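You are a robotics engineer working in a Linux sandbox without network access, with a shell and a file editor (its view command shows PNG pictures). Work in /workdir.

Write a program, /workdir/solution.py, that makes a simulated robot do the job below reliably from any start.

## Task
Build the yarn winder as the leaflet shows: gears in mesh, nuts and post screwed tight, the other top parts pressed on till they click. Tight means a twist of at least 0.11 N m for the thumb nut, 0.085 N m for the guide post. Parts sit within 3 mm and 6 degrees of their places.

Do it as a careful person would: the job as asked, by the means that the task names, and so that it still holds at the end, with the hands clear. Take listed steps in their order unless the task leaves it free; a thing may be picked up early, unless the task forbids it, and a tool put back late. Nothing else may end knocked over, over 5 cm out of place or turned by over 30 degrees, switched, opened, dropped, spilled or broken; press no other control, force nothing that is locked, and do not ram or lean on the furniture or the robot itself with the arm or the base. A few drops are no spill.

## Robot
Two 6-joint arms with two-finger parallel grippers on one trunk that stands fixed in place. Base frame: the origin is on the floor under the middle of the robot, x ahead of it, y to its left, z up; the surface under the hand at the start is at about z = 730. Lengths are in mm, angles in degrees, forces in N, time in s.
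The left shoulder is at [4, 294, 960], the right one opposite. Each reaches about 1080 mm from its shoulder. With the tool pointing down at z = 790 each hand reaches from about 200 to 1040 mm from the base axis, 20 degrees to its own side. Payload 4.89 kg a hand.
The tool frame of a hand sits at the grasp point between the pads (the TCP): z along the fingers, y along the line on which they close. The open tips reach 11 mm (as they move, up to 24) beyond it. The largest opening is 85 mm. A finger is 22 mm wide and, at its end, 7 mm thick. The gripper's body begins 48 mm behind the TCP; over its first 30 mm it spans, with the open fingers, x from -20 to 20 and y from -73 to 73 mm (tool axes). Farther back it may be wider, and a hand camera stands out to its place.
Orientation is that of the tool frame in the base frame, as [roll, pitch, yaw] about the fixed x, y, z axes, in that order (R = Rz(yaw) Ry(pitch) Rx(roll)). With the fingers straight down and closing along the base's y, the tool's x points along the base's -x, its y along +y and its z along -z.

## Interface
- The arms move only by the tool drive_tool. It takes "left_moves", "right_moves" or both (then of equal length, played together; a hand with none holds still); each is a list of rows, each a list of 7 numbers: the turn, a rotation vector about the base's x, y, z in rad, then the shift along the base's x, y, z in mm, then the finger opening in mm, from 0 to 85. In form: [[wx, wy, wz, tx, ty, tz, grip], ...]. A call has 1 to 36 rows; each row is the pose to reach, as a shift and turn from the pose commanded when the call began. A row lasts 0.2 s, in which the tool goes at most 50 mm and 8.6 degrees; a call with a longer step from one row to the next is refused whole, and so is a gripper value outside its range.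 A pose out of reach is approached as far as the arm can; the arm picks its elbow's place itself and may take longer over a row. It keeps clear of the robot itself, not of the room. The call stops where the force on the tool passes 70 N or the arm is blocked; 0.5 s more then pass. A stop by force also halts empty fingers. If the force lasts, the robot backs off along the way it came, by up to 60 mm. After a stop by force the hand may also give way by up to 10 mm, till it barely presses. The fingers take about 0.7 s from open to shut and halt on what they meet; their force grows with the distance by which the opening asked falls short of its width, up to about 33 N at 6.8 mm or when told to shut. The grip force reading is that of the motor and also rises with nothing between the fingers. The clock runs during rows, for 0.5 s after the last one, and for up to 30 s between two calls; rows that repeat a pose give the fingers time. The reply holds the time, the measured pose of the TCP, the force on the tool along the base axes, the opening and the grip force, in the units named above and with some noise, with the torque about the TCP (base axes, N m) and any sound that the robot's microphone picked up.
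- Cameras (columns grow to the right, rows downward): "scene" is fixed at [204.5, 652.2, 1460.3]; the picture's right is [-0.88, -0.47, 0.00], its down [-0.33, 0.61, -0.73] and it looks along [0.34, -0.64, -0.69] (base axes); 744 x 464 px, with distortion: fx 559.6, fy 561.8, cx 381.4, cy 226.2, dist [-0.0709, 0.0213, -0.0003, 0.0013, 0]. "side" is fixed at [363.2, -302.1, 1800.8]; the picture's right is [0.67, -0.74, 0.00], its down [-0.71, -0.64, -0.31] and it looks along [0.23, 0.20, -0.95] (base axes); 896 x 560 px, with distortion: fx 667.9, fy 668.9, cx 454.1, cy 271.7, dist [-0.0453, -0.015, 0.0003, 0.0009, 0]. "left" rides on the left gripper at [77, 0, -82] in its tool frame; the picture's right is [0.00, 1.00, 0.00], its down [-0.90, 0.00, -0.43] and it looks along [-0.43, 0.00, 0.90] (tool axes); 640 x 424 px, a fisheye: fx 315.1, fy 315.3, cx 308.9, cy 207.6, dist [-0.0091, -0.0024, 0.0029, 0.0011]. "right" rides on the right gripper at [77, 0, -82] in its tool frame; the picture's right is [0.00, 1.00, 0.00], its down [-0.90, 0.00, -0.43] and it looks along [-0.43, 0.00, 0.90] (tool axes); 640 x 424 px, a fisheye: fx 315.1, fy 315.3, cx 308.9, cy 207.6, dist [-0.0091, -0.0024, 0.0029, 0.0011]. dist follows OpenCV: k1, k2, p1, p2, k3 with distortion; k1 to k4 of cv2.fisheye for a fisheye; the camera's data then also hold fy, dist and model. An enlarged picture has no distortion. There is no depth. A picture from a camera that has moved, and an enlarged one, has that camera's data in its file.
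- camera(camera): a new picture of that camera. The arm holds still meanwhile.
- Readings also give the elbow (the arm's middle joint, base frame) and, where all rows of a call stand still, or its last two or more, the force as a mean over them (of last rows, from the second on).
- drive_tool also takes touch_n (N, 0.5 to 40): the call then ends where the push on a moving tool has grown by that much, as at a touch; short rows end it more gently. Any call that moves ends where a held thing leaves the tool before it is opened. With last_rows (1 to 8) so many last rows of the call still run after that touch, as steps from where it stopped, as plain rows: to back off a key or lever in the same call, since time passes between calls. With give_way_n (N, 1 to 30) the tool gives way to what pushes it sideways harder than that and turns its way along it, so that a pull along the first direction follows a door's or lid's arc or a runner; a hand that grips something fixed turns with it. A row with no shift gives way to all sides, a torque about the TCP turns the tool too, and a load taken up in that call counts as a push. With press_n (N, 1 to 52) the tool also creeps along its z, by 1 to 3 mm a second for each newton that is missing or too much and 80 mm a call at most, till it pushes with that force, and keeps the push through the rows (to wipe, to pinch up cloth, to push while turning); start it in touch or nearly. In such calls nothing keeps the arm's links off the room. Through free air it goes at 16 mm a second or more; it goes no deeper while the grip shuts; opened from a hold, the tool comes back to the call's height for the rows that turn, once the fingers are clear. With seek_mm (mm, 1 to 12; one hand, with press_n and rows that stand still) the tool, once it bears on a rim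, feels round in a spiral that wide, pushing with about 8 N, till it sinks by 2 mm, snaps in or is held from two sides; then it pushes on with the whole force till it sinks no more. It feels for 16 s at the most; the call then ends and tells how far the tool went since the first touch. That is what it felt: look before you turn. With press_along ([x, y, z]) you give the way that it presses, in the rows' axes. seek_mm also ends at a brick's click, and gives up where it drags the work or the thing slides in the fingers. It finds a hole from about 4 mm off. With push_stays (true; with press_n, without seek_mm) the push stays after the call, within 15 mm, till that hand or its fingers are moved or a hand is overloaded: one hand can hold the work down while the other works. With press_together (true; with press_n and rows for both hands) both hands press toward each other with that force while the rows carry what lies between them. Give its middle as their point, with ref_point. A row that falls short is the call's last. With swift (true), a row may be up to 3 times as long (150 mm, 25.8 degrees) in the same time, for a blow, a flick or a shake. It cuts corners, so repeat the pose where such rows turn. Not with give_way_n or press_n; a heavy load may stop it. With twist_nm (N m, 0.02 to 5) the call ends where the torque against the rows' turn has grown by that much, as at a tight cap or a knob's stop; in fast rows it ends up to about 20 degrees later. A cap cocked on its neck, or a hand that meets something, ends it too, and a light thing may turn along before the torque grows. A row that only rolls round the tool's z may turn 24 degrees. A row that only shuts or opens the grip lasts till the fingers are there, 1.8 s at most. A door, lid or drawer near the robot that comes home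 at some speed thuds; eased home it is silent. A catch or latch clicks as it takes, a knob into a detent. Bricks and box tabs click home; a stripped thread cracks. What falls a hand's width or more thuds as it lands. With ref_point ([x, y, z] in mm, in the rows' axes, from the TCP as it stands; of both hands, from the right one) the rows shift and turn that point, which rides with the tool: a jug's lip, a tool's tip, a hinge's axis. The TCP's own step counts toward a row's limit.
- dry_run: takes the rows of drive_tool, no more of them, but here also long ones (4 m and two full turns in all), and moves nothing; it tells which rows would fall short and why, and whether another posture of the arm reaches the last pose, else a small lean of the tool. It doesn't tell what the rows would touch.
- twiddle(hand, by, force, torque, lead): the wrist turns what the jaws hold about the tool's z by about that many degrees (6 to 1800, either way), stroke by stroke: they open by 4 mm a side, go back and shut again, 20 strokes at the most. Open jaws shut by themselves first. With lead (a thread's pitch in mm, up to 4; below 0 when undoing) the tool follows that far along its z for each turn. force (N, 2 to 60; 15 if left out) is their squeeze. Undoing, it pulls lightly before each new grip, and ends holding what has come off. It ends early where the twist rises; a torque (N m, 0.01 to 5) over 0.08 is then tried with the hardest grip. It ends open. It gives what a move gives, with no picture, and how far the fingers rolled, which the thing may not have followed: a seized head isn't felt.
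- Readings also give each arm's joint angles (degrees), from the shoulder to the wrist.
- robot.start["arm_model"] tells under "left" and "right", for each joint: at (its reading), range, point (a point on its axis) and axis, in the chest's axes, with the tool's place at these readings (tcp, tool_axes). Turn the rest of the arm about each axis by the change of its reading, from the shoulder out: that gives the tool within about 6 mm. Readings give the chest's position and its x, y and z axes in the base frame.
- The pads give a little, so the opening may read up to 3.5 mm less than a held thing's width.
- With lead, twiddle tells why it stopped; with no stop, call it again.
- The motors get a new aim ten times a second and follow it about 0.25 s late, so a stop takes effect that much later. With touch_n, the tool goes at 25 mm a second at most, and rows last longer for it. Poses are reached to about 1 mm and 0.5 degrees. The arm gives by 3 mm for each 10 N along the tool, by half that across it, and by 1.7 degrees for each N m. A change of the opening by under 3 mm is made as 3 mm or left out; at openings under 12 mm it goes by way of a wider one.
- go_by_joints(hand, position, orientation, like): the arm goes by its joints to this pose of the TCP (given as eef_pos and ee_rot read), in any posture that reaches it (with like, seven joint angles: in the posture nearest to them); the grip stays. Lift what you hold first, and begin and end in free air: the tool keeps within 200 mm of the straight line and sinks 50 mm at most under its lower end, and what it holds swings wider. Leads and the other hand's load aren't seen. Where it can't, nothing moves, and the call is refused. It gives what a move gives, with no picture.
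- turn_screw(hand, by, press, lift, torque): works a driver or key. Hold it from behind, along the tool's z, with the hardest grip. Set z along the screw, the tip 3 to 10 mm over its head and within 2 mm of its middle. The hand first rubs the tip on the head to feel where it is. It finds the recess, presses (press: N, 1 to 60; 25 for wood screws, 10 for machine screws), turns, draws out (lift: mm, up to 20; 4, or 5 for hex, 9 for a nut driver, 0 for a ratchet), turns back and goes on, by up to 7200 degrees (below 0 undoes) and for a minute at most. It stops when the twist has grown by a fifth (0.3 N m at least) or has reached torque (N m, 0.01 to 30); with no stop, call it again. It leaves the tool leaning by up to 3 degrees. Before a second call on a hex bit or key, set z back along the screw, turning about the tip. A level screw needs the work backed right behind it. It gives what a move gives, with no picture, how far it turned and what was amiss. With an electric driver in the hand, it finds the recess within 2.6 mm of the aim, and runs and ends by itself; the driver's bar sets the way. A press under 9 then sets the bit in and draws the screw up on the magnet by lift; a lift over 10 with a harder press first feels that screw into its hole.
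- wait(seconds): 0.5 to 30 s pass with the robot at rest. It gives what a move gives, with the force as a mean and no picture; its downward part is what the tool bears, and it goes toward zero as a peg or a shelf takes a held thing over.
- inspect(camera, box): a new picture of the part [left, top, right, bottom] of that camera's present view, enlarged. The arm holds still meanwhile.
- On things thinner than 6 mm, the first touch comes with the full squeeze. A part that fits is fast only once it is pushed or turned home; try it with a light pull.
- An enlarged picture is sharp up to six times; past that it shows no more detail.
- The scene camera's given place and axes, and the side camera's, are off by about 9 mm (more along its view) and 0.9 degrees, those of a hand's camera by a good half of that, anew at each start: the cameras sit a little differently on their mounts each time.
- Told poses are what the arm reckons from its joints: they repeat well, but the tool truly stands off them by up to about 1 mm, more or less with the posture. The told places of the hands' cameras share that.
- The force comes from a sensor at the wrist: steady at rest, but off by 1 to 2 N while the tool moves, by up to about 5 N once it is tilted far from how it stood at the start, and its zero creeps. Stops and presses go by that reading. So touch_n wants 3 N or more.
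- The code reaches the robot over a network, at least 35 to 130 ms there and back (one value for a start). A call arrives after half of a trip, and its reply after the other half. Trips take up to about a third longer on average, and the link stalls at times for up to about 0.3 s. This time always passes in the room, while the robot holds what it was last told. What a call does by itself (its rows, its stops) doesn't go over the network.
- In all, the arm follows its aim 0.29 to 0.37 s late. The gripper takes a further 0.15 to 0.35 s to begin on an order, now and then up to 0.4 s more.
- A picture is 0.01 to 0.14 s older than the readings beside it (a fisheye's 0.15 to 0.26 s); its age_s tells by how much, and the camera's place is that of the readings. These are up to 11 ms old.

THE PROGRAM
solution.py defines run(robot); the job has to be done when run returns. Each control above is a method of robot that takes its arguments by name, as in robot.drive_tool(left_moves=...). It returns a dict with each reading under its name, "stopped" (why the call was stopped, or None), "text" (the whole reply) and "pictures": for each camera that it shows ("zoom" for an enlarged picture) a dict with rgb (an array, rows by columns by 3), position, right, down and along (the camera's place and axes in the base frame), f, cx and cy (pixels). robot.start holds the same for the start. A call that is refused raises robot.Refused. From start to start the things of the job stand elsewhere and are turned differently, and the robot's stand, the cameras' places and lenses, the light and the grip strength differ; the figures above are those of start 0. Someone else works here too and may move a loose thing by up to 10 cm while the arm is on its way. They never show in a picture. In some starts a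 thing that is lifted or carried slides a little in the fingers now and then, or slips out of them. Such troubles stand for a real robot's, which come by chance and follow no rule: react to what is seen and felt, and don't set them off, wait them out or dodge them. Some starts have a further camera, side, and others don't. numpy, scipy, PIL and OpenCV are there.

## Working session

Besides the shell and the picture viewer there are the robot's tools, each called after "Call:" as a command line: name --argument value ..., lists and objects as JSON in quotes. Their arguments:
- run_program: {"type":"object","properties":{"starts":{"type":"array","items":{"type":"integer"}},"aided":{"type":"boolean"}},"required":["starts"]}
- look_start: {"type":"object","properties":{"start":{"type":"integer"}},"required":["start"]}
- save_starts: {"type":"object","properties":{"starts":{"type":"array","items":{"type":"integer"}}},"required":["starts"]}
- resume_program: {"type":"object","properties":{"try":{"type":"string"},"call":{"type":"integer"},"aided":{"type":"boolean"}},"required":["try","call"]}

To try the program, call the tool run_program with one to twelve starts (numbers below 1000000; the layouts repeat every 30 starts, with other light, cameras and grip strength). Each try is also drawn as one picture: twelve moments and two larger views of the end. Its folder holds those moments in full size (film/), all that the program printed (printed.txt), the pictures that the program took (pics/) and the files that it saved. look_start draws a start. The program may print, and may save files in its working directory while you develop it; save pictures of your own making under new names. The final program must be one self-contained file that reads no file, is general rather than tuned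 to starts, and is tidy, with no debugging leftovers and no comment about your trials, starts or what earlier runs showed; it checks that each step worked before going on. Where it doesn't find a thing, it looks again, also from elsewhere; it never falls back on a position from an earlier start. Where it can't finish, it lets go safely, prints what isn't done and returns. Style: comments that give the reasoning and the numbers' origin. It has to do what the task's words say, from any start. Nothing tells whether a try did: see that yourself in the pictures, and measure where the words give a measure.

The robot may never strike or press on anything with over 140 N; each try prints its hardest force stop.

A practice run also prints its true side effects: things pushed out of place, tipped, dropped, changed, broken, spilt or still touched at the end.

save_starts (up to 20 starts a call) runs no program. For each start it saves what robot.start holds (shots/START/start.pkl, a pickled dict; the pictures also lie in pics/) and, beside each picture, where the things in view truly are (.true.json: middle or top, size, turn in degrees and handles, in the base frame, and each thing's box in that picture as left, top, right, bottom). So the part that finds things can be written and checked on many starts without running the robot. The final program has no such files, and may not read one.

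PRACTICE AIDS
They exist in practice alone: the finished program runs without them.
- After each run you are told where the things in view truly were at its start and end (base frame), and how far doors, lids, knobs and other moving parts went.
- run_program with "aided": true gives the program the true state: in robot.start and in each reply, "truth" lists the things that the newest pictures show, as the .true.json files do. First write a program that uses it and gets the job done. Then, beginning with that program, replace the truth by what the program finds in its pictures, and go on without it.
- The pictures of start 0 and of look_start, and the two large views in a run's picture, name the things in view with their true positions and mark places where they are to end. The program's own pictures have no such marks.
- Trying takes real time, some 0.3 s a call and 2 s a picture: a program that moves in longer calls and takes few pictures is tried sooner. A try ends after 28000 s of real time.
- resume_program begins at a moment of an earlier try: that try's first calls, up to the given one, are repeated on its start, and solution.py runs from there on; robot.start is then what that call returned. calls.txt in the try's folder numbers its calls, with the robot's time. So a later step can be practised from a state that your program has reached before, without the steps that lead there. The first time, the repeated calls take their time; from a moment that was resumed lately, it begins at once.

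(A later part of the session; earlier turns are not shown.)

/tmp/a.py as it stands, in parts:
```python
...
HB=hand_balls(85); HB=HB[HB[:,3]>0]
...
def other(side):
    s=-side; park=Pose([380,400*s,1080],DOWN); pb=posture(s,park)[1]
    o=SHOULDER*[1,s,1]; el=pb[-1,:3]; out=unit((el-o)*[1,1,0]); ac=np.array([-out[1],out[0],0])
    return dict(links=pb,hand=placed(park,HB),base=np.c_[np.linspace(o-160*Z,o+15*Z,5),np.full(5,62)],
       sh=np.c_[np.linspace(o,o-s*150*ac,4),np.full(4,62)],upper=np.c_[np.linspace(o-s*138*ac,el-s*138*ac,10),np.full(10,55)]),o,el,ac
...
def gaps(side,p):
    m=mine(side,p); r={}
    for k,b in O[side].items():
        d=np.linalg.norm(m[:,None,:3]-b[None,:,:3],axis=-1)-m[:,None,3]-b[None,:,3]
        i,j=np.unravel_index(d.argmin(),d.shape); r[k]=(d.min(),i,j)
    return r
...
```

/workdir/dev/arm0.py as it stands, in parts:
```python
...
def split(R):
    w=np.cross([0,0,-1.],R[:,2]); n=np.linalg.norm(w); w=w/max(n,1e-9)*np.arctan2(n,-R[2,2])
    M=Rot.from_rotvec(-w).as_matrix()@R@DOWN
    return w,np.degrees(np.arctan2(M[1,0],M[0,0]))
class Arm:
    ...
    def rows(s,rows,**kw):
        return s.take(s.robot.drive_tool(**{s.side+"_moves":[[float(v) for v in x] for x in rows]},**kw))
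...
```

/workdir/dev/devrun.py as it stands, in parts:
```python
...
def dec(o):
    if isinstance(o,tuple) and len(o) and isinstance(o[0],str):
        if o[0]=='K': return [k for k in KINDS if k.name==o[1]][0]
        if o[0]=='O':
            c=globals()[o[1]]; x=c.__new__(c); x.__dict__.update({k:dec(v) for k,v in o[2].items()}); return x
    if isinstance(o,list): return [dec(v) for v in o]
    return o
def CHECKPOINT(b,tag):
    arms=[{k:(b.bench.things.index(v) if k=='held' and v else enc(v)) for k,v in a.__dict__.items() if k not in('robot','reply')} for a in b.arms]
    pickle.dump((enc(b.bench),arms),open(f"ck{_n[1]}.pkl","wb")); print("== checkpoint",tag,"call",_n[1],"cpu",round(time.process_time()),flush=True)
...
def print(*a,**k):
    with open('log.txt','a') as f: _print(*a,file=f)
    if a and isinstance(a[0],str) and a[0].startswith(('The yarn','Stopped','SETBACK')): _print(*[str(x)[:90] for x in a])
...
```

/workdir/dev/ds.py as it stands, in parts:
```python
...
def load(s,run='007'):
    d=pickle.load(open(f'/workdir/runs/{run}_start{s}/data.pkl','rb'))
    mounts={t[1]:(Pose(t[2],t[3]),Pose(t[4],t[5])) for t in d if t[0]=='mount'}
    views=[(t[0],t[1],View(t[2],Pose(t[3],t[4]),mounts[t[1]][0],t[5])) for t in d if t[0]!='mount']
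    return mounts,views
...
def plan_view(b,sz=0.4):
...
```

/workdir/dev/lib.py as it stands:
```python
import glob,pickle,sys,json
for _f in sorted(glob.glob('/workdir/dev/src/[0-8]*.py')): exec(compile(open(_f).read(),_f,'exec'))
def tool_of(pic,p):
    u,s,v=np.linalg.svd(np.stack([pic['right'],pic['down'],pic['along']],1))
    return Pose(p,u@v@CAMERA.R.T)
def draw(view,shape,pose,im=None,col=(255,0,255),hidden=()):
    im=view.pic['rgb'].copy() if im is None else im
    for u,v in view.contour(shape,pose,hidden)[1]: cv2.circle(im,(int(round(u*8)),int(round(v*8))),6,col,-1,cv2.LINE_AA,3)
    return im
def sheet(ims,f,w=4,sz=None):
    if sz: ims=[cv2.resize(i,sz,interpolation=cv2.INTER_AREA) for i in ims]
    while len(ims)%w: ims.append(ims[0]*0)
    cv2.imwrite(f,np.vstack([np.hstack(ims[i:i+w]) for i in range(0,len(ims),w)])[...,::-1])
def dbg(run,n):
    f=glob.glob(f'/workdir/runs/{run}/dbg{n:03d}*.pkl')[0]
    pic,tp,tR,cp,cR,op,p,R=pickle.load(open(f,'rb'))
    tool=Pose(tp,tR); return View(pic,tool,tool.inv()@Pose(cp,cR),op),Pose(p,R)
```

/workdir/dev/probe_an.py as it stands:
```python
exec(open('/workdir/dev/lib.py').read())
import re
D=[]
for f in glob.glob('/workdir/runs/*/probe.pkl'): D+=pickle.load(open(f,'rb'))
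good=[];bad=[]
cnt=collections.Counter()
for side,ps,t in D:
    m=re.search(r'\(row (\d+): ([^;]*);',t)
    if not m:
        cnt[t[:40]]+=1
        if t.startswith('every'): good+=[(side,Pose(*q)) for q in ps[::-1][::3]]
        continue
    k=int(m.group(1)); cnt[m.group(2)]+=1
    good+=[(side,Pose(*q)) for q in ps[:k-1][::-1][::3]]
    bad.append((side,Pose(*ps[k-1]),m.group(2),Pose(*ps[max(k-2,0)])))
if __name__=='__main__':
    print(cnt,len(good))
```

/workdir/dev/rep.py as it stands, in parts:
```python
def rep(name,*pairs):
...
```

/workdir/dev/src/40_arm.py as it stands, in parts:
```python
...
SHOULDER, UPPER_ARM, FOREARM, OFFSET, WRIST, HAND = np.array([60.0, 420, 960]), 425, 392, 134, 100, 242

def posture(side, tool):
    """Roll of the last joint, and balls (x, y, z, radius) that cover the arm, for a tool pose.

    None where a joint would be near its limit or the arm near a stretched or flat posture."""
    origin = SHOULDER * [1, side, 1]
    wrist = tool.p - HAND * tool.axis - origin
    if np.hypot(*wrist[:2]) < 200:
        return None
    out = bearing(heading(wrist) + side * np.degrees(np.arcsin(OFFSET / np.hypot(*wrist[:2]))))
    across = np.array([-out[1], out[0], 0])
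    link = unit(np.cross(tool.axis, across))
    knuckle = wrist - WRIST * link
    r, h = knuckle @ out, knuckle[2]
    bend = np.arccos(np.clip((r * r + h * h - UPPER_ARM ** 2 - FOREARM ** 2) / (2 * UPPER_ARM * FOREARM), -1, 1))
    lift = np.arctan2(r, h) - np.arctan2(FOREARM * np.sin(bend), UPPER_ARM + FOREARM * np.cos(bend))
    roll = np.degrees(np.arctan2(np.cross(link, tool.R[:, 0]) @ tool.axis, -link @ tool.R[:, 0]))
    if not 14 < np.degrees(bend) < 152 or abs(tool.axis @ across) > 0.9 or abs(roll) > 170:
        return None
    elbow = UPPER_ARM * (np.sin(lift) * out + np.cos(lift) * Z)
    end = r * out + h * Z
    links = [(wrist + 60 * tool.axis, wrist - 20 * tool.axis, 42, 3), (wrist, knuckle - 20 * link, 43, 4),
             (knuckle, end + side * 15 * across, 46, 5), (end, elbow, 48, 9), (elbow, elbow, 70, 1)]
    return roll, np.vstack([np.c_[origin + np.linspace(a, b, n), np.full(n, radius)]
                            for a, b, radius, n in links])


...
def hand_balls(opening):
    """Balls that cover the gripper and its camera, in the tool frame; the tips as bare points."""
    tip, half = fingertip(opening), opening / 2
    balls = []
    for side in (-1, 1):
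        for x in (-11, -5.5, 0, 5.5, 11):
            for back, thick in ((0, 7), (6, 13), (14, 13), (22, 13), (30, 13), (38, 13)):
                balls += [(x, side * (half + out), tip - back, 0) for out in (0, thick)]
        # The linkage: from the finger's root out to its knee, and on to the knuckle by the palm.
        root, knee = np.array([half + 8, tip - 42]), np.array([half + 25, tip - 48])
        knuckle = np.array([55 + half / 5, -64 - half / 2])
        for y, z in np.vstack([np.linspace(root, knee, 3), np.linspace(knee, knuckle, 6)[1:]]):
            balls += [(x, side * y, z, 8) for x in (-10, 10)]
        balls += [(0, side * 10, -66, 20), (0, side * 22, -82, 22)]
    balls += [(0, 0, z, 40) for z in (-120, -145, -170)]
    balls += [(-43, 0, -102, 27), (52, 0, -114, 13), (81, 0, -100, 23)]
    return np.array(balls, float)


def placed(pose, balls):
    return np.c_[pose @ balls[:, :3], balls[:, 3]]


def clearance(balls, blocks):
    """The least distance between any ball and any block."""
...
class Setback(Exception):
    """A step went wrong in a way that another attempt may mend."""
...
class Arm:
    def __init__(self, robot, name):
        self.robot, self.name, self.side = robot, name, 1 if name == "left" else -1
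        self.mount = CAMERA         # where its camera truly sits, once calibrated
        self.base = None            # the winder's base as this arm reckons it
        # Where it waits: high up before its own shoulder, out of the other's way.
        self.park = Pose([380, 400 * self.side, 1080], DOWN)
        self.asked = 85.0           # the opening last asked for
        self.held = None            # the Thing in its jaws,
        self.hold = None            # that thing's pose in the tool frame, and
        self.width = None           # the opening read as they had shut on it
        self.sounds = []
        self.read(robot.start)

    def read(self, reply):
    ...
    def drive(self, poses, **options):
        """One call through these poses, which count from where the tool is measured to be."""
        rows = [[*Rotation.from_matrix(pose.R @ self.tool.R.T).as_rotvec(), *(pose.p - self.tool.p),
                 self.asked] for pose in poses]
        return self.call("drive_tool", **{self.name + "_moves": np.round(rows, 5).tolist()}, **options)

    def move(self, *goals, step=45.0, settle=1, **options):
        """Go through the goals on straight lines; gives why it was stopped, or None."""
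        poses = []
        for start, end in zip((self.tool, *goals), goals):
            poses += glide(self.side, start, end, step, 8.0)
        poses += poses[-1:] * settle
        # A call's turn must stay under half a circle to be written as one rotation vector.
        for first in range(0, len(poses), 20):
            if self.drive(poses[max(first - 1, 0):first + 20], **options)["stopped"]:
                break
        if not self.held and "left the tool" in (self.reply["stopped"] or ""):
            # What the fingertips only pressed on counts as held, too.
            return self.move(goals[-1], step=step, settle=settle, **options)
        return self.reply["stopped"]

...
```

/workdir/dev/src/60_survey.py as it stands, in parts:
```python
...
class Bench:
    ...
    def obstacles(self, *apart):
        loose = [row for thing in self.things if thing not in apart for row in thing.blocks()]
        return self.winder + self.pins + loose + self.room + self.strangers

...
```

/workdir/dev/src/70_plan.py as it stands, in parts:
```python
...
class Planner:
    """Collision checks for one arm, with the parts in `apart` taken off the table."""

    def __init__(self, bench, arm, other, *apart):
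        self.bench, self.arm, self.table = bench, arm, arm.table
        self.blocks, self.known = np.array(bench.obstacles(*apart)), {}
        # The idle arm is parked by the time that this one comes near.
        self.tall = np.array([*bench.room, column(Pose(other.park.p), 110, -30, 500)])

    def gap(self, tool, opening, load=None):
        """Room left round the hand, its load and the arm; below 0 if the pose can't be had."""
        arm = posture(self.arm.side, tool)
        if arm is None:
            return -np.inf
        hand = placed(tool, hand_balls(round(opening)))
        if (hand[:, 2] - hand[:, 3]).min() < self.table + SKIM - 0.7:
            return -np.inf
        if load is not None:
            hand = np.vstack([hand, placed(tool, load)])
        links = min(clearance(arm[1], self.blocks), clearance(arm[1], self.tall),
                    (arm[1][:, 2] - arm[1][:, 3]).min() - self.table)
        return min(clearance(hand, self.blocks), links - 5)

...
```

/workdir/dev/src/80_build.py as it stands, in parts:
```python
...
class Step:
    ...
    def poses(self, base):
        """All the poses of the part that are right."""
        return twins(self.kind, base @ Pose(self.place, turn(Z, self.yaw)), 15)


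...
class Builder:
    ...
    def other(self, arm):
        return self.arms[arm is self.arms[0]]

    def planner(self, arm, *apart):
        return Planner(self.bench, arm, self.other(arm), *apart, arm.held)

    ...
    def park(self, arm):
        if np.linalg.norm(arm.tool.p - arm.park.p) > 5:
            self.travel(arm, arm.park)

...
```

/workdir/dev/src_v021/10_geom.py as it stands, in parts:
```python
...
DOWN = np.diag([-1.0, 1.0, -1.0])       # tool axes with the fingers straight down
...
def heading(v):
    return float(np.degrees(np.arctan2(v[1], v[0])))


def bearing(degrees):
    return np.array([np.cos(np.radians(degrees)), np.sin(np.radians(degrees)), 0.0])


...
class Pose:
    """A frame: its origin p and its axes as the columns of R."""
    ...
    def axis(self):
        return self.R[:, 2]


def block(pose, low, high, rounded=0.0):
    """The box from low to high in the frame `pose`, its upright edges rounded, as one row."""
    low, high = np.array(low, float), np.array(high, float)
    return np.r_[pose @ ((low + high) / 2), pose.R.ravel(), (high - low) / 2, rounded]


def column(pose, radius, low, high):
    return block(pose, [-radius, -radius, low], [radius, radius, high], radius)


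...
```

```bash
cd /workdir && sed -i 's/out=unit((el-o)\*\[1,1,0\]);/out=-unit((el-o)*[1,1,0]);/' /tmp/a.py && python3 - <<'EOF'
s=open('/tmp/a.py').read().split("print('body')")[0]
s+='''
for side,p,why,q in bad:
    if 'other' in why:
        g=gaps(side,p); k=min(g,key=lambda k:g[k][0])
        if g[k][0]>20: print(side,k,round(g[k][0]),g[k][1:],p.p.round(),p.axis.round(2),round(np.linalg.norm(p.p-q.p)))
'''
open('/tmp/b.py','w').write(s)
EOF
python3 /tmp/b.py | sed 's/np.int64//g'
```

```text
(array([  60., -420.,  960.]), array([-127.03453651, -347.72465105, 1334.7257078 ]), array([0.36045137, 0.932778  , 0.        ]))
links good min [ -2.  33.  77.  93. 106.]
hand good min [-45. -13.   1.  13.  31.]
base good min [ 53.  96. 131. 156. 184.]
sh good min [ 6. 12. 38. 56. 87.]
upper good min [  1.  24.  51.  68. 100.]
links 2 [-8.  -7.8 -7.  -6.2 -6. ] [((2), 2)] [((6), 2)]
hand 97 [-41.  -15.   -5.   18.4  36. ] [((2), 57), ((3), 20), ((4), 6), ((1), 5)] [((22), 22), ((4), 16), ((23), 8)]
sh 50 [-16.  -8.   4.  14.  22.] [((2), 20), ((7), 8), ((4), 6), ((6), 5)] [((3), 50)]
upper 3 [-9.  -7.6 -2.   2.   3. ] [((2), 2), ((7), 1)] [((2), 2), ((4), 1)]
1 hand 29 ((2), (18)) [ 416. -335.  777.] [ 0.  0. -1.] 15
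1 hand 34 ((2), (18)) [ 299. -289.  798.] [-0.42  0.15 -0.9 ] 15
1 hand 32 ((2), (18)) [ 406. -329.  771.] [-0. -0. -1.] 15
1 hand 29 ((2), (21)) [ 498. -177.  864.] [ 0.51  0.54 -0.67] 15
1 hand 26 ((2), (18)) [ 408. -266.  787.] [-0.01  0.22 -0.97] 15
1 hand 36 ((2), (18)) [ 536. -393.  804.] [ 0.49 -0.17 -0.85] 30
-1 hand 24 ((2), (0)) [416. 339. 780.] [ 0.  0. -1.] 15
-1 sh 22 ((2), (3)) [355. 483. 800.] [ 0.46  0.62 -0.64] 30
-1 sh 21 ((6), (3)) [477. 368. 836.] [ 0.8  -0.17 -0.57] 30
-1 hand 22 ((2), (0)) [347. 435. 817.] [-0.28  0.39 -0.88] 15
-1 hand 30 ((2), (0)) [338. 330. 781.] [-0.25 -0.01 -0.97] 15
```

```bash
cd /workdir && python3 - <<'EOF'
s=open('/tmp/a.py').read().split("G=[gaps")[0]
s+='''
def own(side,p):
    pb=posture(side,p)[1]; o=SHOULDER*[1,side,1]; w=p.p-HAND*p.axis-o
    out=bearing(heading(w)+side*np.degrees(np.arcsin(OFFSET/np.hypot(*w[:2])))); ac=np.array([-out[1],out[0],0]); el=pb[-1,:3]
    up=np.vstack([np.c_[np.linspace(o-side*138*ac,el-side*138*ac,10),np.full(10,55)],np.c_[np.linspace(o,o-side*150*ac,4),np.full(4,62)],np.c_[np.linspace(o-160*Z,o+15*Z,5),np.full(5,62)]])
    h=placed(p,HB); m=np.vstack([pb[:7],h])
    d=lambda m,b:(np.linalg.norm(m[:,None,:3]-b[None,:,:3],axis=-1)-m[:,None,3]-b[None,:,3]).min()
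    return d(m,up),d(h,pb[11:21]),clearance(np.vstack([pb,h]),[block(Pose([0,0,0]),[-500,-700,0],[170,700,800])])
for s,p,w,_ in bad:
    if 'body' in w: print(np.round(own(s,p)).tolist(),end=' ')
G=np.array([own(*g) for g in good[::2]]); print(); print(np.percentile(G,[0,0.1,0.5,1,2,5],axis=0).round().T)
'''
open('/tmp/b.py','w').write(s)
EOF
python3 /tmp/b.py | sed 's/np.int64//g'
```

```text
(array([  60., -420.,  960.]), array([-127.03453651, -347.72465105, 1334.7257078 ]), array([0.36045137, 0.932778  , 0.        ]))
[153.0, 102.0, -2.0] [65.0, 25.0, -6.0] [133.0, 19.0, 173.0] [250.0, 18.0, 336.0] [230.0, 36.0, -16.0] [178.0, 60.0, -18.0] [216.0, 58.0, -20.0] [78.0, 106.0, -10.0] [204.0, 109.0, -13.0] [233.0, 17.0, 313.0] [130.0, 108.0, -13.0] [227.0, -12.0, -17.0] [80.0, 37.0, -11.0] [91.0, 20.0, 126.0] [253.0, 47.0, -9.0] [294.0, 23.0, -1.0] [225.0, 84.0, -6.0] [131.0, 45.0, -9.0] [180.0, 34.0, -7.0] [262.0, 36.0, -1.0] [228.0, 19.0, -7.0] [279.0, 20.0, 118.0] [128.0, 63.0, -15.0] [247.0, 52.0, -18.0] [128.0, 93.0, -3.0] [127.0, 73.0, -19.0] [202.0, 19.0, 322.0] [265.0, 86.0, -13.0] 
[[ 45.  70.  87.  98. 112. 138.]
 [-20.  -8.  14.  24.  37.  57.]
 [ -4.   8.  35.  56.  77. 114.]]
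```

```bash
cd /workdir && cat > dev/ckview.py <<'EOF'
import sys
__name__='x'
exec(open('/workdir/dev/ds.py').read())
exec(open('/workdir/dev/devrun.py').read().split('def CHECKPOINT')[0])
bench,arms=pickle.load(open(f'/workdir/runs/{sys.argv[1]}/ck{sys.argv[2]}.pkl','rb')); b=dec(bench)
im=plan_view(b,0.6); cv2.imwrite('/tmp/o.png',im[...,::-1])
print(b.row,b.limits,[ (r[:3].round().tolist(),(2*r[12:15]).round().tolist()) for r in b.strangers if np.linalg.norm(r[:2]-b.base.p[:2])<480])
EOF
python3 dev/ckview.py 022_start48 62; ls runs/022_start48/pics | sed -n 1,40p | tr '\n' ' '
```

```text
198.29519411614638 (array([-396., -528.]), array([ 401.29519412, 2000.        ])) [([391.0, 263.0, 752.0], [204.0, 216.0, 43.0]), ([490.0, 56.0, 752.0], [720.0, 319.0, 43.0]), ([759.0, 22.0, 752.0], [271.0, 270.0, 43.0]), ([310.0, 56.0, 752.0], [120.0, 42.0, 43.0]), ([324.0, 138.0, 752.0], [16.0, 22.0, 43.0]), ([521.0, 252.0, 752.0], [99.0, 60.0, 43.0]), ([590.0, -122.0, 752.0], [176.0, 30.0, 43.0]), ([596.0, 73.0, 752.0], [22.0, 18.0, 43.0]), ([712.0, 95.0, 752.0], [198.0, 78.0, 43.0]), ([816.0, 357.0, 752.0], [182.0, 86.0, 43.0]), ([849.0, 78.0, 752.0], [172.0, 20.0, 43.0]), ([550.0, -118.0, 752.0], [81.0, 125.0, 43.0]), ([706.0, 174.0, 752.0], [507.0, 291.0, 43.0]), ([543.0, 251.0, 752.0], [52.0, 25.0, 43.0])]
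000_left.json 000_left.png 000_right.json 000_right.png 000_scene.json 000_scene.png 000_side.json 000_side.png 001_left.json 001_left.png 004_zoom.json 004_zoom.png 007_zoom.json 007_zoom.png 009_zoom.json 009_zoom.png 012_zoom.json 012_zoom.png 014_zoom.json 014_zoom.png 017_zoom.json 017_zoom.png 019_zoom.json 019_zoom.png 022_zoom.json 022_zoom.png 025_left.json 025_left.png 027_left.json 027_left.png 029_left.json 029_left.png 033_zoom.json 033_zoom.png 036_zoom.json 036_zoom.png 038_zoom.json 038_zoom.png 041_zoom.json 041_zoom.png 
```

View /tmp/o.png

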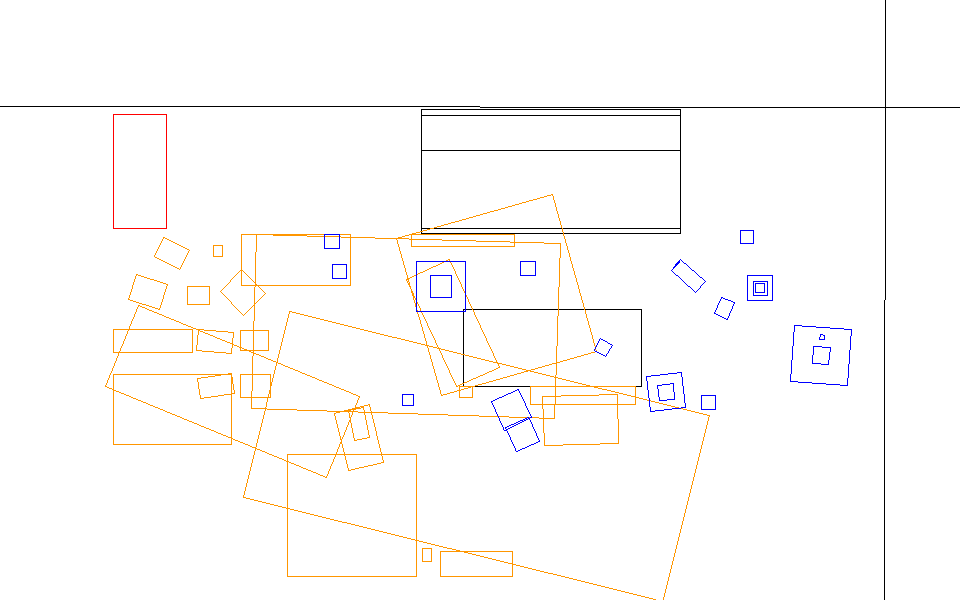

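```bash
cd /workdir && python3 -c "
import cv2,numpy as np,glob
fs=sorted(f for f in glob.glob('runs/022_start48/pics/0[0-4]*_[lr]*.png') if '000_' not in f and '001_' not in f)[:6]; print(fs)
ims=[cv2.imread(f) for f in fs]
cv2.imwrite('/tmp/o.png',np.vstack([np.hstack(ims[:3]),np.hstack(ims[3:6])]))
"
```

```text
['runs/022_start48/pics/025_left.png', 'runs/022_start48/pics/027_left.png', 'runs/022_start48/pics/029_left.png']Traceback (most recent call last):
  File "<string>", line 5, in <module>
    cv2.imwrite('/tmp/o.png',np.vstack([np.hstack(ims[:3]),np.hstack(ims[3:6])]))
                                                           ~~~~~~~~~^^^^^^^^^^
    return _nx.concatenate(arrs, 1, dtype=dtype, casting=casting)
           ~~~~~~~~~~~~~~~^^^^^^^^^^^^^^^^^^^^^^^^^^^^^^^^^^^^^^^
ValueError: need at least one array to concatenate
```

View /tmp/o.png

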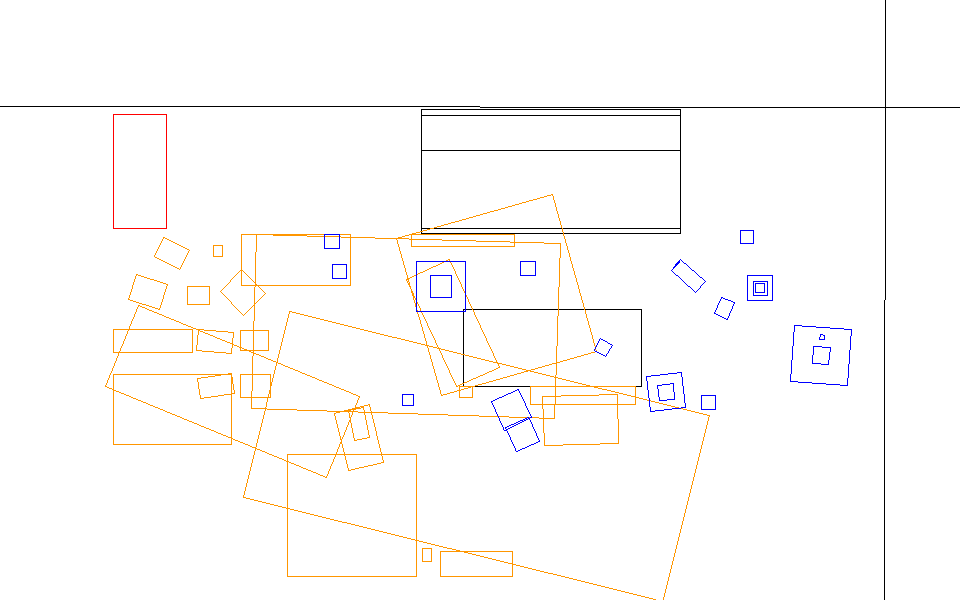

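```bash
cd /workdir && ls runs/022_start48/pics | grep -v json | sed -n 14,32p | tr '\n' ' '; python3 -c "
import cv2,numpy as np,glob
fs=sorted(f for f in glob.glob('runs/022_start48/pics/0[2-6]*_[lr]*.png'))[:6]; print(fs)
ims=[cv2.imread(f) for f in fs]
cv2.imwrite('/tmp/o.png',np.vstack([np.hstack(ims[:3]),np.hstack(ims[3:6])]))
"
```

```text
025_left.png 027_left.png 029_left.png 033_zoom.png 036_zoom.png 038_zoom.png 041_zoom.png 043_zoom.png 046_zoom.png 048_zoom.png 051_zoom.png 053_right.png 056_right.png 058_right.png 062_zoom.png 068_zoom.png 071_zoom.png 077_zoom.png 082_right.png ['runs/022_start48/pics/025_left.png', 'runs/022_start48/pics/027_left.png', 'runs/022_start48/pics/029_left.png', 'runs/022_start48/pics/053_right.png', 'runs/022_start48/pics/056_right.png', 'runs/022_start48/pics/058_right.png']
```

View /tmp/o.png

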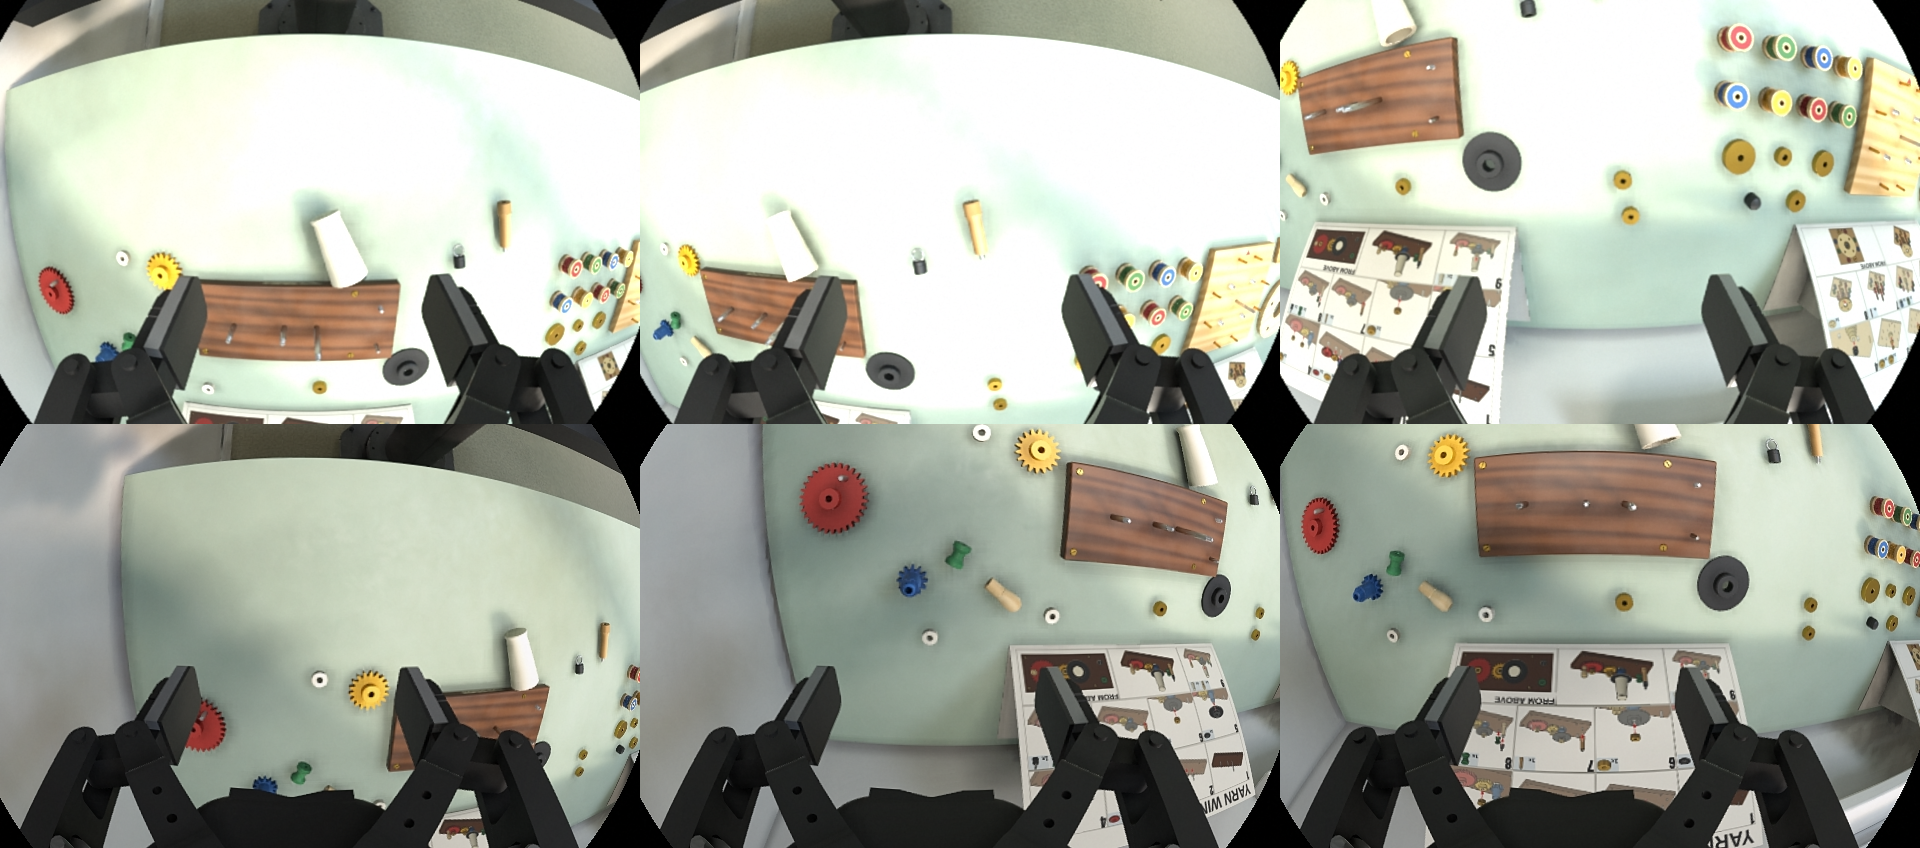

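Call:
save_starts --starts '[30,31,32,33,34,35,36,37,38,39,40,41,42,43,44,45,46,47,48,49]'

```text
shots/30: start.pkl, pics/000_scene.true.json, pics/000_right.true.json, pics/000_left.true.json, pics/000_side.true.json
shots/31: start.pkl, pics/000_scene.true.json, pics/000_right.true.json, pics/000_left.true.json, pics/000_side.true.json
shots/32: start.pkl, pics/000_scene.true.json, pics/000_right.true.json, pics/000_left.true.json, pics/000_side.true.json
shots/33: start.pkl, pics/000_scene.true.json, pics/000_right.true.json, pics/000_left.true.json, pics/000_side.true.json
shots/34: start.pkl, pics/000_scene.true.json, pics/000_right.true.json, pics/000_left.true.json, pics/000_side.true.json
shots/35: start.pkl, pics/000_scene.true.json, pics/000_right.true.json, pics/000_left.true.json, pics/000_side.true.json
shots/36: start.pkl, pics/000_scene.true.json, pics/000_right.true.json, pics/000_left.true.json, pics/000_side.true.json
shots/37: start.pkl, pics/000_scene.true.json, pics/000_right.true.json, pics/000_left.true.json, pics/000_side.true.json
shots/38: start.pkl, pics/000_scene.true.json, pics/000_right.true.json, pics/000_left.true.json, pics/000_side.true.json
shots/39: start.pkl, pics/000_scene.true.json, pics/000_right.true.json, pics/000_left.true.json, pics/000_side.true.json
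shots/40: start.pkl, pics/000_scene.true.json, pics/000_right.true.json, pics/000_left.true.json, pics/000_side.true.json
shots/41: start.pkl, pics/000_scene.true.json, pics/000_right.true.json, pics/000_left.true.json, pics/000_side.true.json
shots/42: start.pkl, pics/000_scene.true.json, pics/000_right.true.json, pics/000_left.true.json, pics/000_side.true.json
shots/43: start.pkl, pics/000_scene.true.json, pics/000_right.true.json, pics/000_left.true.json, pics/000_side.true.json
shots/44: start.pkl, pics/000_scene.true.json, pics/000_right.true.json, pics/000_left.true.json, pics/000_side.true.json
shots/45: start.pkl, pics/000_scene.true.json, pics/000_right.true.json, pics/000_left.true.json, pics/000_side.true.json
shots/46: start.pkl, pics/000_scene.true.json, pics/000_right.true.json, pics/000_left.true.json, pics/000_side.true.json
shots/47: start.pkl, pics/000_scene.true.json, pics/000_right.true.json, pics/000_left.true.json, pics/000_side.true.json
shots/48: start.pkl, pics/000_scene.true.json, pics/000_right.true.json, pics/000_left.true.json, pics/000_side.true.json
shots/49: start.pkl, pics/000_scene.true.json, pics/000_right.true.json, pics/000_left.true.json, pics/000_side.true.json
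```

Call:
save_starts --starts '[60,61,62,63,64,65,66,67,68,69,70,71,72,73,74,75,76,77,78,79]'

```text
shots/60: start.pkl, pics/000_scene.true.json, pics/000_right.true.json, pics/000_left.true.json, pics/000_side.true.json
shots/61: start.pkl, pics/000_scene.true.json, pics/000_right.true.json, pics/000_left.true.json, pics/000_side.true.json
shots/62: start.pkl, pics/000_scene.true.json, pics/000_right.true.json, pics/000_left.true.json, pics/000_side.true.json
shots/63: start.pkl, pics/000_scene.true.json, pics/000_right.true.json, pics/000_left.true.json, pics/000_side.true.json
shots/64: start.pkl, pics/000_scene.true.json, pics/000_right.true.json, pics/000_left.true.json, pics/000_side.true.json
shots/65: start.pkl, pics/000_scene.true.json, pics/000_right.true.json, pics/000_left.true.json, pics/000_side.true.json
shots/66: start.pkl, pics/000_scene.true.json, pics/000_right.true.json, pics/000_left.true.json, pics/000_side.true.json
shots/67: start.pkl, pics/000_scene.true.json, pics/000_right.true.json, pics/000_left.true.json, pics/000_side.true.json
shots/68: start.pkl, pics/000_scene.true.json, pics/000_right.true.json, pics/000_left.true.json, pics/000_side.true.json
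shots/69: start.pkl, pics/000_scene.true.json, pics/000_right.true.json, pics/000_left.true.json, pics/000_side.true.json
shots/70: start.pkl, pics/000_scene.true.json, pics/000_right.true.json, pics/000_left.true.json, pics/000_side.true.json
shots/71: start.pkl, pics/000_scene.true.json, pics/000_right.true.json, pics/000_left.true.json, pics/000_side.true.json
shots/72: start.pkl, pics/000_scene.true.json, pics/000_right.true.json, pics/000_left.true.json, pics/000_side.true.json
shots/73: start.pkl, pics/000_scene.true.json, pics/000_right.true.json, pics/000_left.true.json, pics/000_side.true.json
shots/74: start.pkl, pics/000_scene.true.json, pics/000_right.true.json, pics/000_left.true.json, pics/000_side.true.json
shots/75: start.pkl, pics/000_scene.true.json, pics/000_right.true.json, pics/000_left.true.json, pics/000_side.true.json
shots/76: start.pkl, pics/000_scene.true.json, pics/000_right.true.json, pics/000_left.true.json, pics/000_side.true.json
shots/77: start.pkl, pics/000_scene.true.json, pics/000_right.true.json, pics/000_left.true.json, pics/000_side.true.json
shots/78: start.pkl, pics/000_scene.true.json, pics/000_right.true.json, pics/000_left.true.json, pics/000_side.true.json
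shots/79: start.pkl, pics/000_scene.true.json, pics/000_right.true.json, pics/000_left.true.json, pics/000_side.true.json
```

```bash
cd /workdir && python3 - <<'EOF'
import cv2,numpy as np,glob
S=list(range(20))+list(range(30,50))+list(range(60,80)); rows=[]
for s in S:
    for c in('left','right'):
        im=cv2.imread(f'shots/{s}/pics/000_{c}.png'); g=im[40:270,100:540,1]
        rows.append((float((g>=252).mean()),int(np.median(g)),s,c))
rows.sort(reverse=True)
print([(round(a,2),b,s,c[0]) for a,b,s,c in rows[:16]])
print('darkest',[(b,s,c[0]) for a,b,s,c in sorted(rows,key=lambda r:r[1])[:6]])
sel=rows[:8]+sorted(rows,key=lambda r:r[1])[:4]
ims=[cv2.resize(cv2.imread(f'shots/{s}/pics/000_{c}.png'),(400,265),interpolation=cv2.INTER_AREA) for a,b,s,c in sel]
z=sorted(glob.glob('runs/022_start48/pics/0[0-2]*zoom.png'))[:4]
ims+=[cv2.resize(cv2.imread(f),(400,265),interpolation=cv2.INTER_AREA) for f in z]
cv2.imwrite('/tmp/o.png',np.vstack([np.hstack(ims[i:i+4]) for i in range(0,16,4)]))
EOF
```

```text
[(0.6, 254, 48, 'l'), (0.11, 165, 1, 'r'), (0.09, 197, 78, 'l'), (0.03, 205, 71, 'r'), (0.02, 211, 79, 'l'), (0.01, 197, 65, 'l'), (0.01, 176, 72, 'r'), (0.01, 187, 31, 'l'), (0.01, 206, 75, 'l'), (0.01, 217, 73, 'l'), (0.01, 212, 72, 'l'), (0.01, 195, 63, 'l'), (0.01, 197, 44, 'l'), (0.01, 188, 18, 'l'), (0.01, 166, 11, 'l'), (0.01, 180, 13, 'l')]
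darkest [(112, 18, 'r'), (114, 7, 'r'), (115, 10, 'r'), (116, 38, 'r'), (117, 60, 'r'), (117, 3, 'r')]
```

View /tmp/o.png

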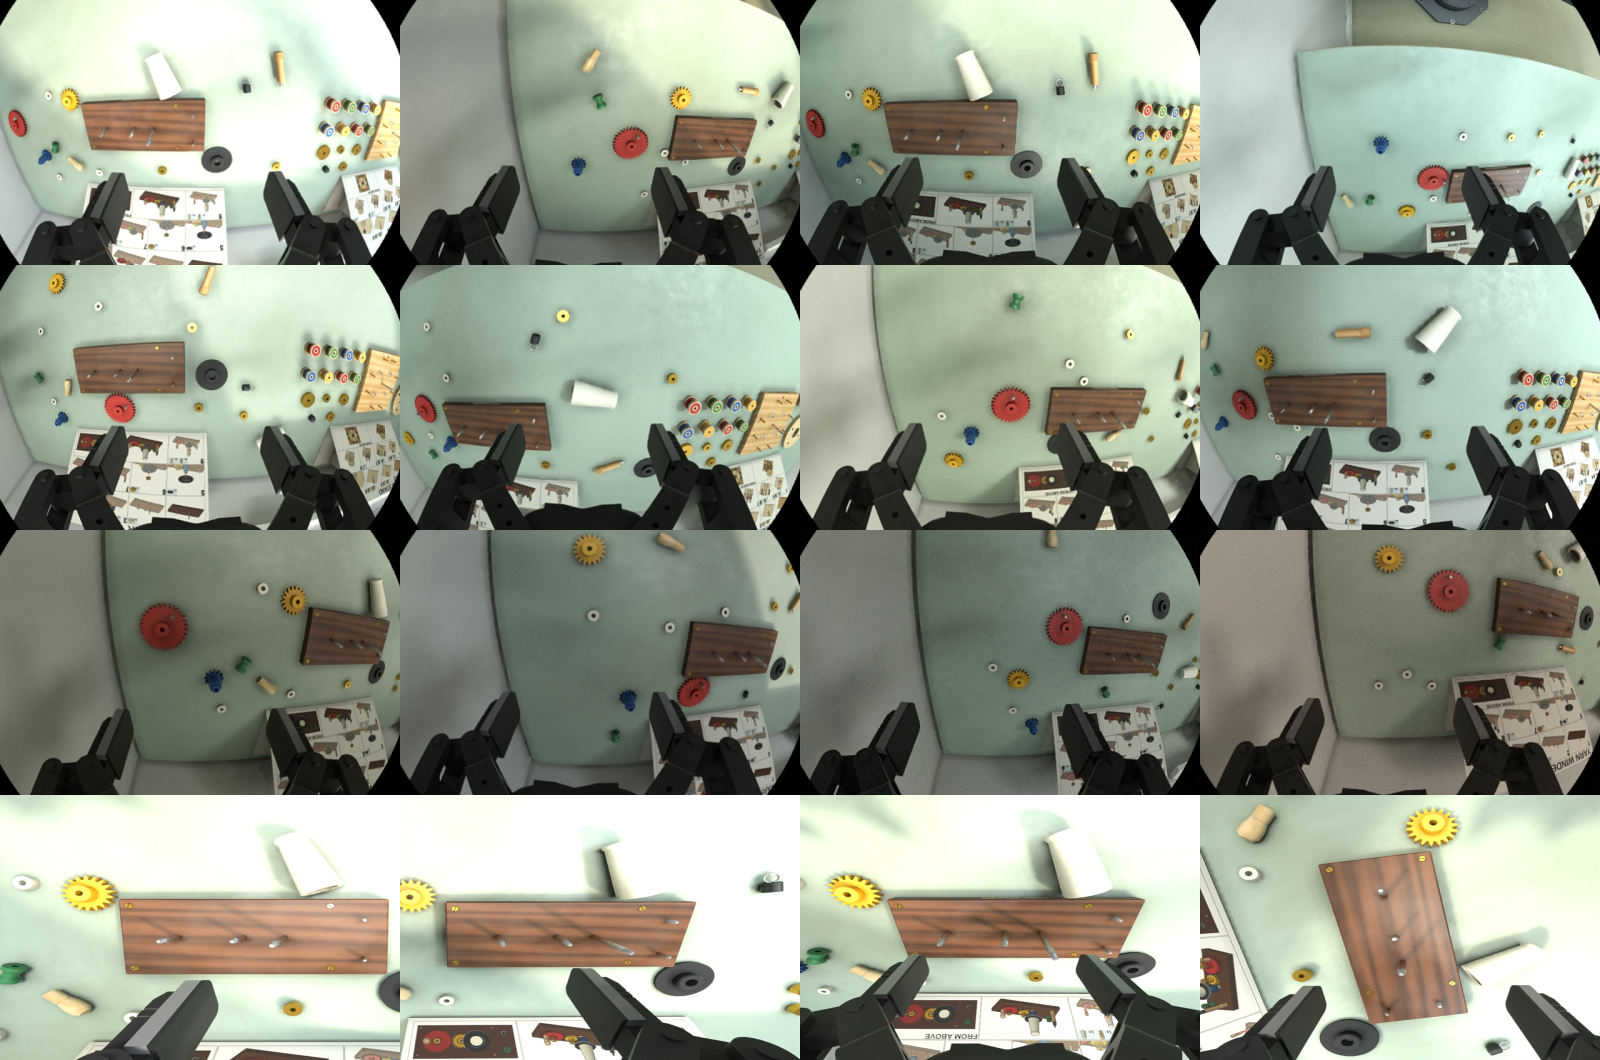

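```bash
cd /workdir && cat runs/022_start48/pics/025_left.json | head -c 700; echo; cat dev/stats.py | head -20; ls runs | grep -E "^0(17|18|21|22)" | tr '\n' ' '; cat dev/fake.py | head -70
```

```text
{"position": [428.2, -46.0, 1139.4], "right": [0.002, 1.0, 0.0014], "down": [0.9835, -0.0023, 0.181], "along": [0.181, 0.001, -0.9835], "f": 315.1, "cx": 308.9, "cy": 207.6, "fy": 315.3, "dist": [-0.0091, -0.0024, 0.0029, 0.0011], "model": "fisheye", "age_s": 0.226}
import json,glob,pickle,numpy as np,collections
def truth(s):
    T={}
    for f in glob.glob(f'/workdir/shots/{s}/pics/*.true.json'):
        for t in json.load(open(f))['things']:
            T[(t['name'],tuple(t['centre']))]=t
    return list(T.values())
if __name__=="__main__":
    D=collections.defaultdict(list)
    for s in range(20):
        for t in truth(s): D[t['name']].append((s,t))
    for n,v in D.items():
        c=np.array([t['centre'] for s,t in v])
        print(n,len(v),c.min(0),c.max(0),set(tuple(t['size']) for s,t in v),collections.Counter(t['tilt'] for s,t in v), set(k for s,t in v for k in t)-{'name','centre','size','yaw','tilt','foot_top_z','box'})
    for n in ['yarn winder leaflet','crank handle','winding cone','tension spool','guide post','guide eye']:
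        print(n,' '.join(f"{s}:({t['centre'][0]:.0f},{t['centre'][1]:.0f},{t['yaw']:.0f})" for s,t in D[n]))
017_start1 018_start0 018_start14 018_start3 018_start6 021_start11 021_start12 021_start13 021_start15 021_start16 021_start17 021_start18 021_start19 022_start32 022_start34 022_start35 022_start37 022_start38 022_start39 022_start40 022_start42 022_start45 022_start48 exec(open('/workdir/dev/ds.py').read())
import time,collections
def DEBUG(*a): pass
def CHECKPOINT(*a): pass
def TRUTH(*a): return ''
_print=print
LOG=[]
def print(*a): LOG.append(' '.join(map(str,a)))
class FakeArm(Arm):
    def __init__(s,name):
        s.name,s.side=name,1 if name=='left' else -1
        s.mount=CAMERA; s.park=Pose([380,400*s.side,1080],DOWN); s.asked=s.opening=85.; s.held=s.hold=None; s.tool=s.park
        s.reply=collections.defaultdict(lambda:None); s.calls=0; s.sounds=['snap']; s.path=0
    def drive(s,poses,**o):
        s.calls+=1; s.tool=poses[-1]
        if not s.held: s.opening=s.asked
        return s.reply
    def jaws(s,o):
        s.asked=o; s.opening=o; s.calls+=1
    def shut_on(s,w): s.asked=w-9; s.opening=s.width=w; s.calls+=1; return True
class Sim(Builder):
    def __init__(s,bench):
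        s.arms=[FakeArm('left'),FakeArm('right')]; s.bench=bench; s.lost=[]; s.spread=0; s.chance=np.random.default_rng(0)
        for a in s.arms: a.base=bench.base
    def locate(s,arm,thing): pass
    def check_hold(s,arm,*a): return True
    def screw(s,*a): return True
    def press(s,arm,f): return not (arm.held and arm.held.kind is SPOOL and not arm.held.tried)
    def push(s,*a): return False
    def seen_height(s,*a): return 0
    def follow_crank(s,step): return step
    def lose(s,thing,why): raise Setback(why)
def layout(s,seed=0):
    """truth layout s; seed>0 re-turns parts and permutes stand offset"""
    rng=np.random.default_rng(seed*100+s)
    T=truth(s); kit=[t for t in T if t['name'] in NAMES]
    bob=min([t['centre'] for t in T if 'bobbin' in t['name']],key=lambda c:c[0]+c[1],default=None)
    base=BASES[s] if s in BASES else np.array([bob[0]+65,bob[1]-513])
    base=Pose([*base,750])
    lf=[t for t in T if t['name']=='yarn winder leaflet']
    if s in LEAF: leaflet=LEAF[s]
    elif lf: leaflet=Pose([lf[0]['centre'][0]-96.5,lf[0]['centre'][1],730],turn(Z,lf[0]['yaw']+90))
    else:
        rel=np.array([t['centre'] for t in kit])[:,:2]-base.p[:2]
        opts=[(x,y) for y in (50,20,80,0,104) for x in (190,202,230,300) if not ((rel[:,0]>x-35)&(abs(rel[:,1]-y)<245)).any()]
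        leaflet=base@Pose([*min(opts,key=lambda o:o[0]),-20])
    b=Bench(base,leaflet,528,396)
    for t in kit:
        k=NAMES[t['name']]; yaw=t['yaw'] if not seed else rng.uniform(-180,180)
        if t['tilt']>45: R=turn(Z,yaw)@turn(Y,k.rest[0]); p=np.r_[t['centre'][:2],730+k.rest[1]]
        else: R=turn(Z,yaw); p=np.r_[t['centre'][:2],730+k.height/2]
        th=Thing(k,Pose(p-R@k.shape.middle,R))
        for _ in range(300):
            if clearance(th.balls(),b.obstacles())>0.5: break
            th.pose=th.pose.turned(turn(Z,rng.uniform(0,360)),p)
        b.things.append(th)
    for t in T:
        if t['name'] not in NAMES and t['name']!='yarn winder leaflet':
            c=t['centre']; b.strangers.append(block(Pose([c[0],c[1],738],turn(Z,t['yaw'])),[-t['size'][0]/2,-t['size'][1]/2,-8],[t['size'][0]/2,t['size'][1]/2,max(35,t['size'][2])]))
    return b
import os
if not os.path.exists('/workdir/dev/bases.pkl'):
    B,L={},{}
    for s in range(12):
        m,vs=load(s); B[s]=m['left'][1].p[:2]; l=find_leaflet([v for t,a,v in vs if t=='survey'][-1],m['left'][1]); L[s]=(l.p,l.R)
    pickle.dump((B,L),open('/workdir/dev/bases.pkl','wb'))
BASES,LEAF=pickle.load(open('/workdir/dev/bases.pkl','rb')); LEAF={s:Pose(*v) for s,v in LEAF.items()}
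def play(s,seed=0,verbose=False):
    b=Sim(layout(s,seed)); LOG.clear(); t=time.process_time(); fails=[]
    for step in STEPS:
```

```bash
cd /workdir && cat > /tmp/e.py <<'EOF'
exec(open('/workdir/dev/rep.py').read())
rep('40_arm.py',
'''    elbow = UPPER_ARM * (np.sin(lift) * out + np.cos(lift) * Z)
    end = r * out + h * Z
''','''    elbow = UPPER_ARM * (np.sin(lift) * out + np.cos(lift) * Z)
    end = r * out + h * Z
    # The arm stops where what stands out from the hand comes within 20 mm of its forearm.
    if np.linalg.norm(origin + np.linspace(end, elbow, 17) - (tool @ BULGES[:, :3])[:, None], axis=-1).min() < 102:
        return None
''',
'''    balls += [(-43, 0, -102, 27), (52, 0, -114, 13), (81, 0, -100, 23)]
    return np.array(balls, float)
''','''    return np.vstack([balls, BULGES])
''',
'''def posture(side, tool):''','''# The camera with its bracket, and the box across from it: balls (x, y, z, radius) in the tool frame.
BULGES = np.array([(81.0, 0, -100, 23), (52, 0, -114, 13), (-43, 0, -102, 27)])
PARK = np.array([380.0, 400, 1080])     # the left hand waits high up before its own shoulder


def robot_body(side):
    """Blocks for the deck that bears the arms, and for the other arm's shoulder and hand while it waits.

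    They are 10 to 20 mm larger than the room that dry_run tells an arm to keep out of."""
    return [block(Pose([0, 0, 0]), [-600, -700, 0], [180, 700, 810]),
            block(Pose([0, -side * 360, 0]), [-200, -155, 0], [200, 155, 1500], 90),
            column(Pose(PARK * [1, -side, 1]), 110, -30, 500)]


def posture(side, tool):''',
'''        # Where it waits: high up before its own shoulder, out of the other's way.
        self.park = Pose([380, 400 * self.side, 1080], DOWN)
''','''        self.park = Pose(PARK * [1, self.side, 1], DOWN)
''',
'''            if self.drive(poses[max(first - 1, 0):first + 20], **options)["stopped"]:
                break
''','''            part = poses[max(first - 1, 0):first + 20]
            if self.drive(part, **options)["stopped"]:
                break
            if np.linalg.norm(self.tool.p - part[-1].p) > 15 or np.linalg.norm(self.tool.R - part[-1].R) > 0.15:
                raise Setback(f"the {self.name} arm falls short of a pose")
''')
rep('70_plan.py',
'''    def __init__(self, bench, arm, other, *apart):''','''    def __init__(self, bench, arm, *apart):''',
'''        self.blocks, self.known = np.array(bench.obstacles(*apart)), {}
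        # The idle arm is parked by the time that this one comes near.
        self.tall = np.array([*bench.room, column(Pose(other.park.p), 110, -30, 500)])
''','''        # The idle arm is parked by the time that this one comes near.
        self.blocks, self.known = np.array(bench.obstacles(*apart) + robot_body(arm.side)), {}
''',
'''        links = min(clearance(arm[1], self.blocks), clearance(arm[1], self.tall),
                    (arm[1][:, 2] - arm[1][:, 3]).min() - self.table)
''','''        links = min(clearance(arm[1], self.blocks), (arm[1][:, 2] - arm[1][:, 3]).min() - self.table)
''')
rep('80_build.py','Planner(self.bench, arm, self.other(arm), *apart, arm.held)','Planner(self.bench, arm, *apart, arm.held)')
EOF
python3 /tmp/e.py; cat > /tmp/b.py <<'EOF'
__name__='x'
exec(open('/workdir/dev/probe_an.py').read())
def g(side,p):
    a=posture(side,p)
    if a is None: return -99
    B=robot_body(side)
    return min(clearance(a[1],B)-5,clearance(placed(p,hand_balls(85)),B))
v=np.array([g(s,p) for s,p,w,q in bad]); print('bad',np.sort(v)[::-1][:12].round())
v=np.array([g(s,q) for s,p,w,q in bad]); print('last good',np.sort(v)[::-1][:12].round())
v=np.array([g(*x) for x in good[::3]]); print('good refused',(v<1.5).mean(),(v==-99).mean())
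EOF
python3 /tmp/b.py
```

```text
bad [308. 295. 247. 154. 112.  32.  -4. -11. -11. -12. -14. -16.]
last good [305. 295. 246. 165. 118.  33.   3.   3.  -0.  -1.  -2.  -4.]
good refused 0.06326752681486088 0.011347738224778485
```

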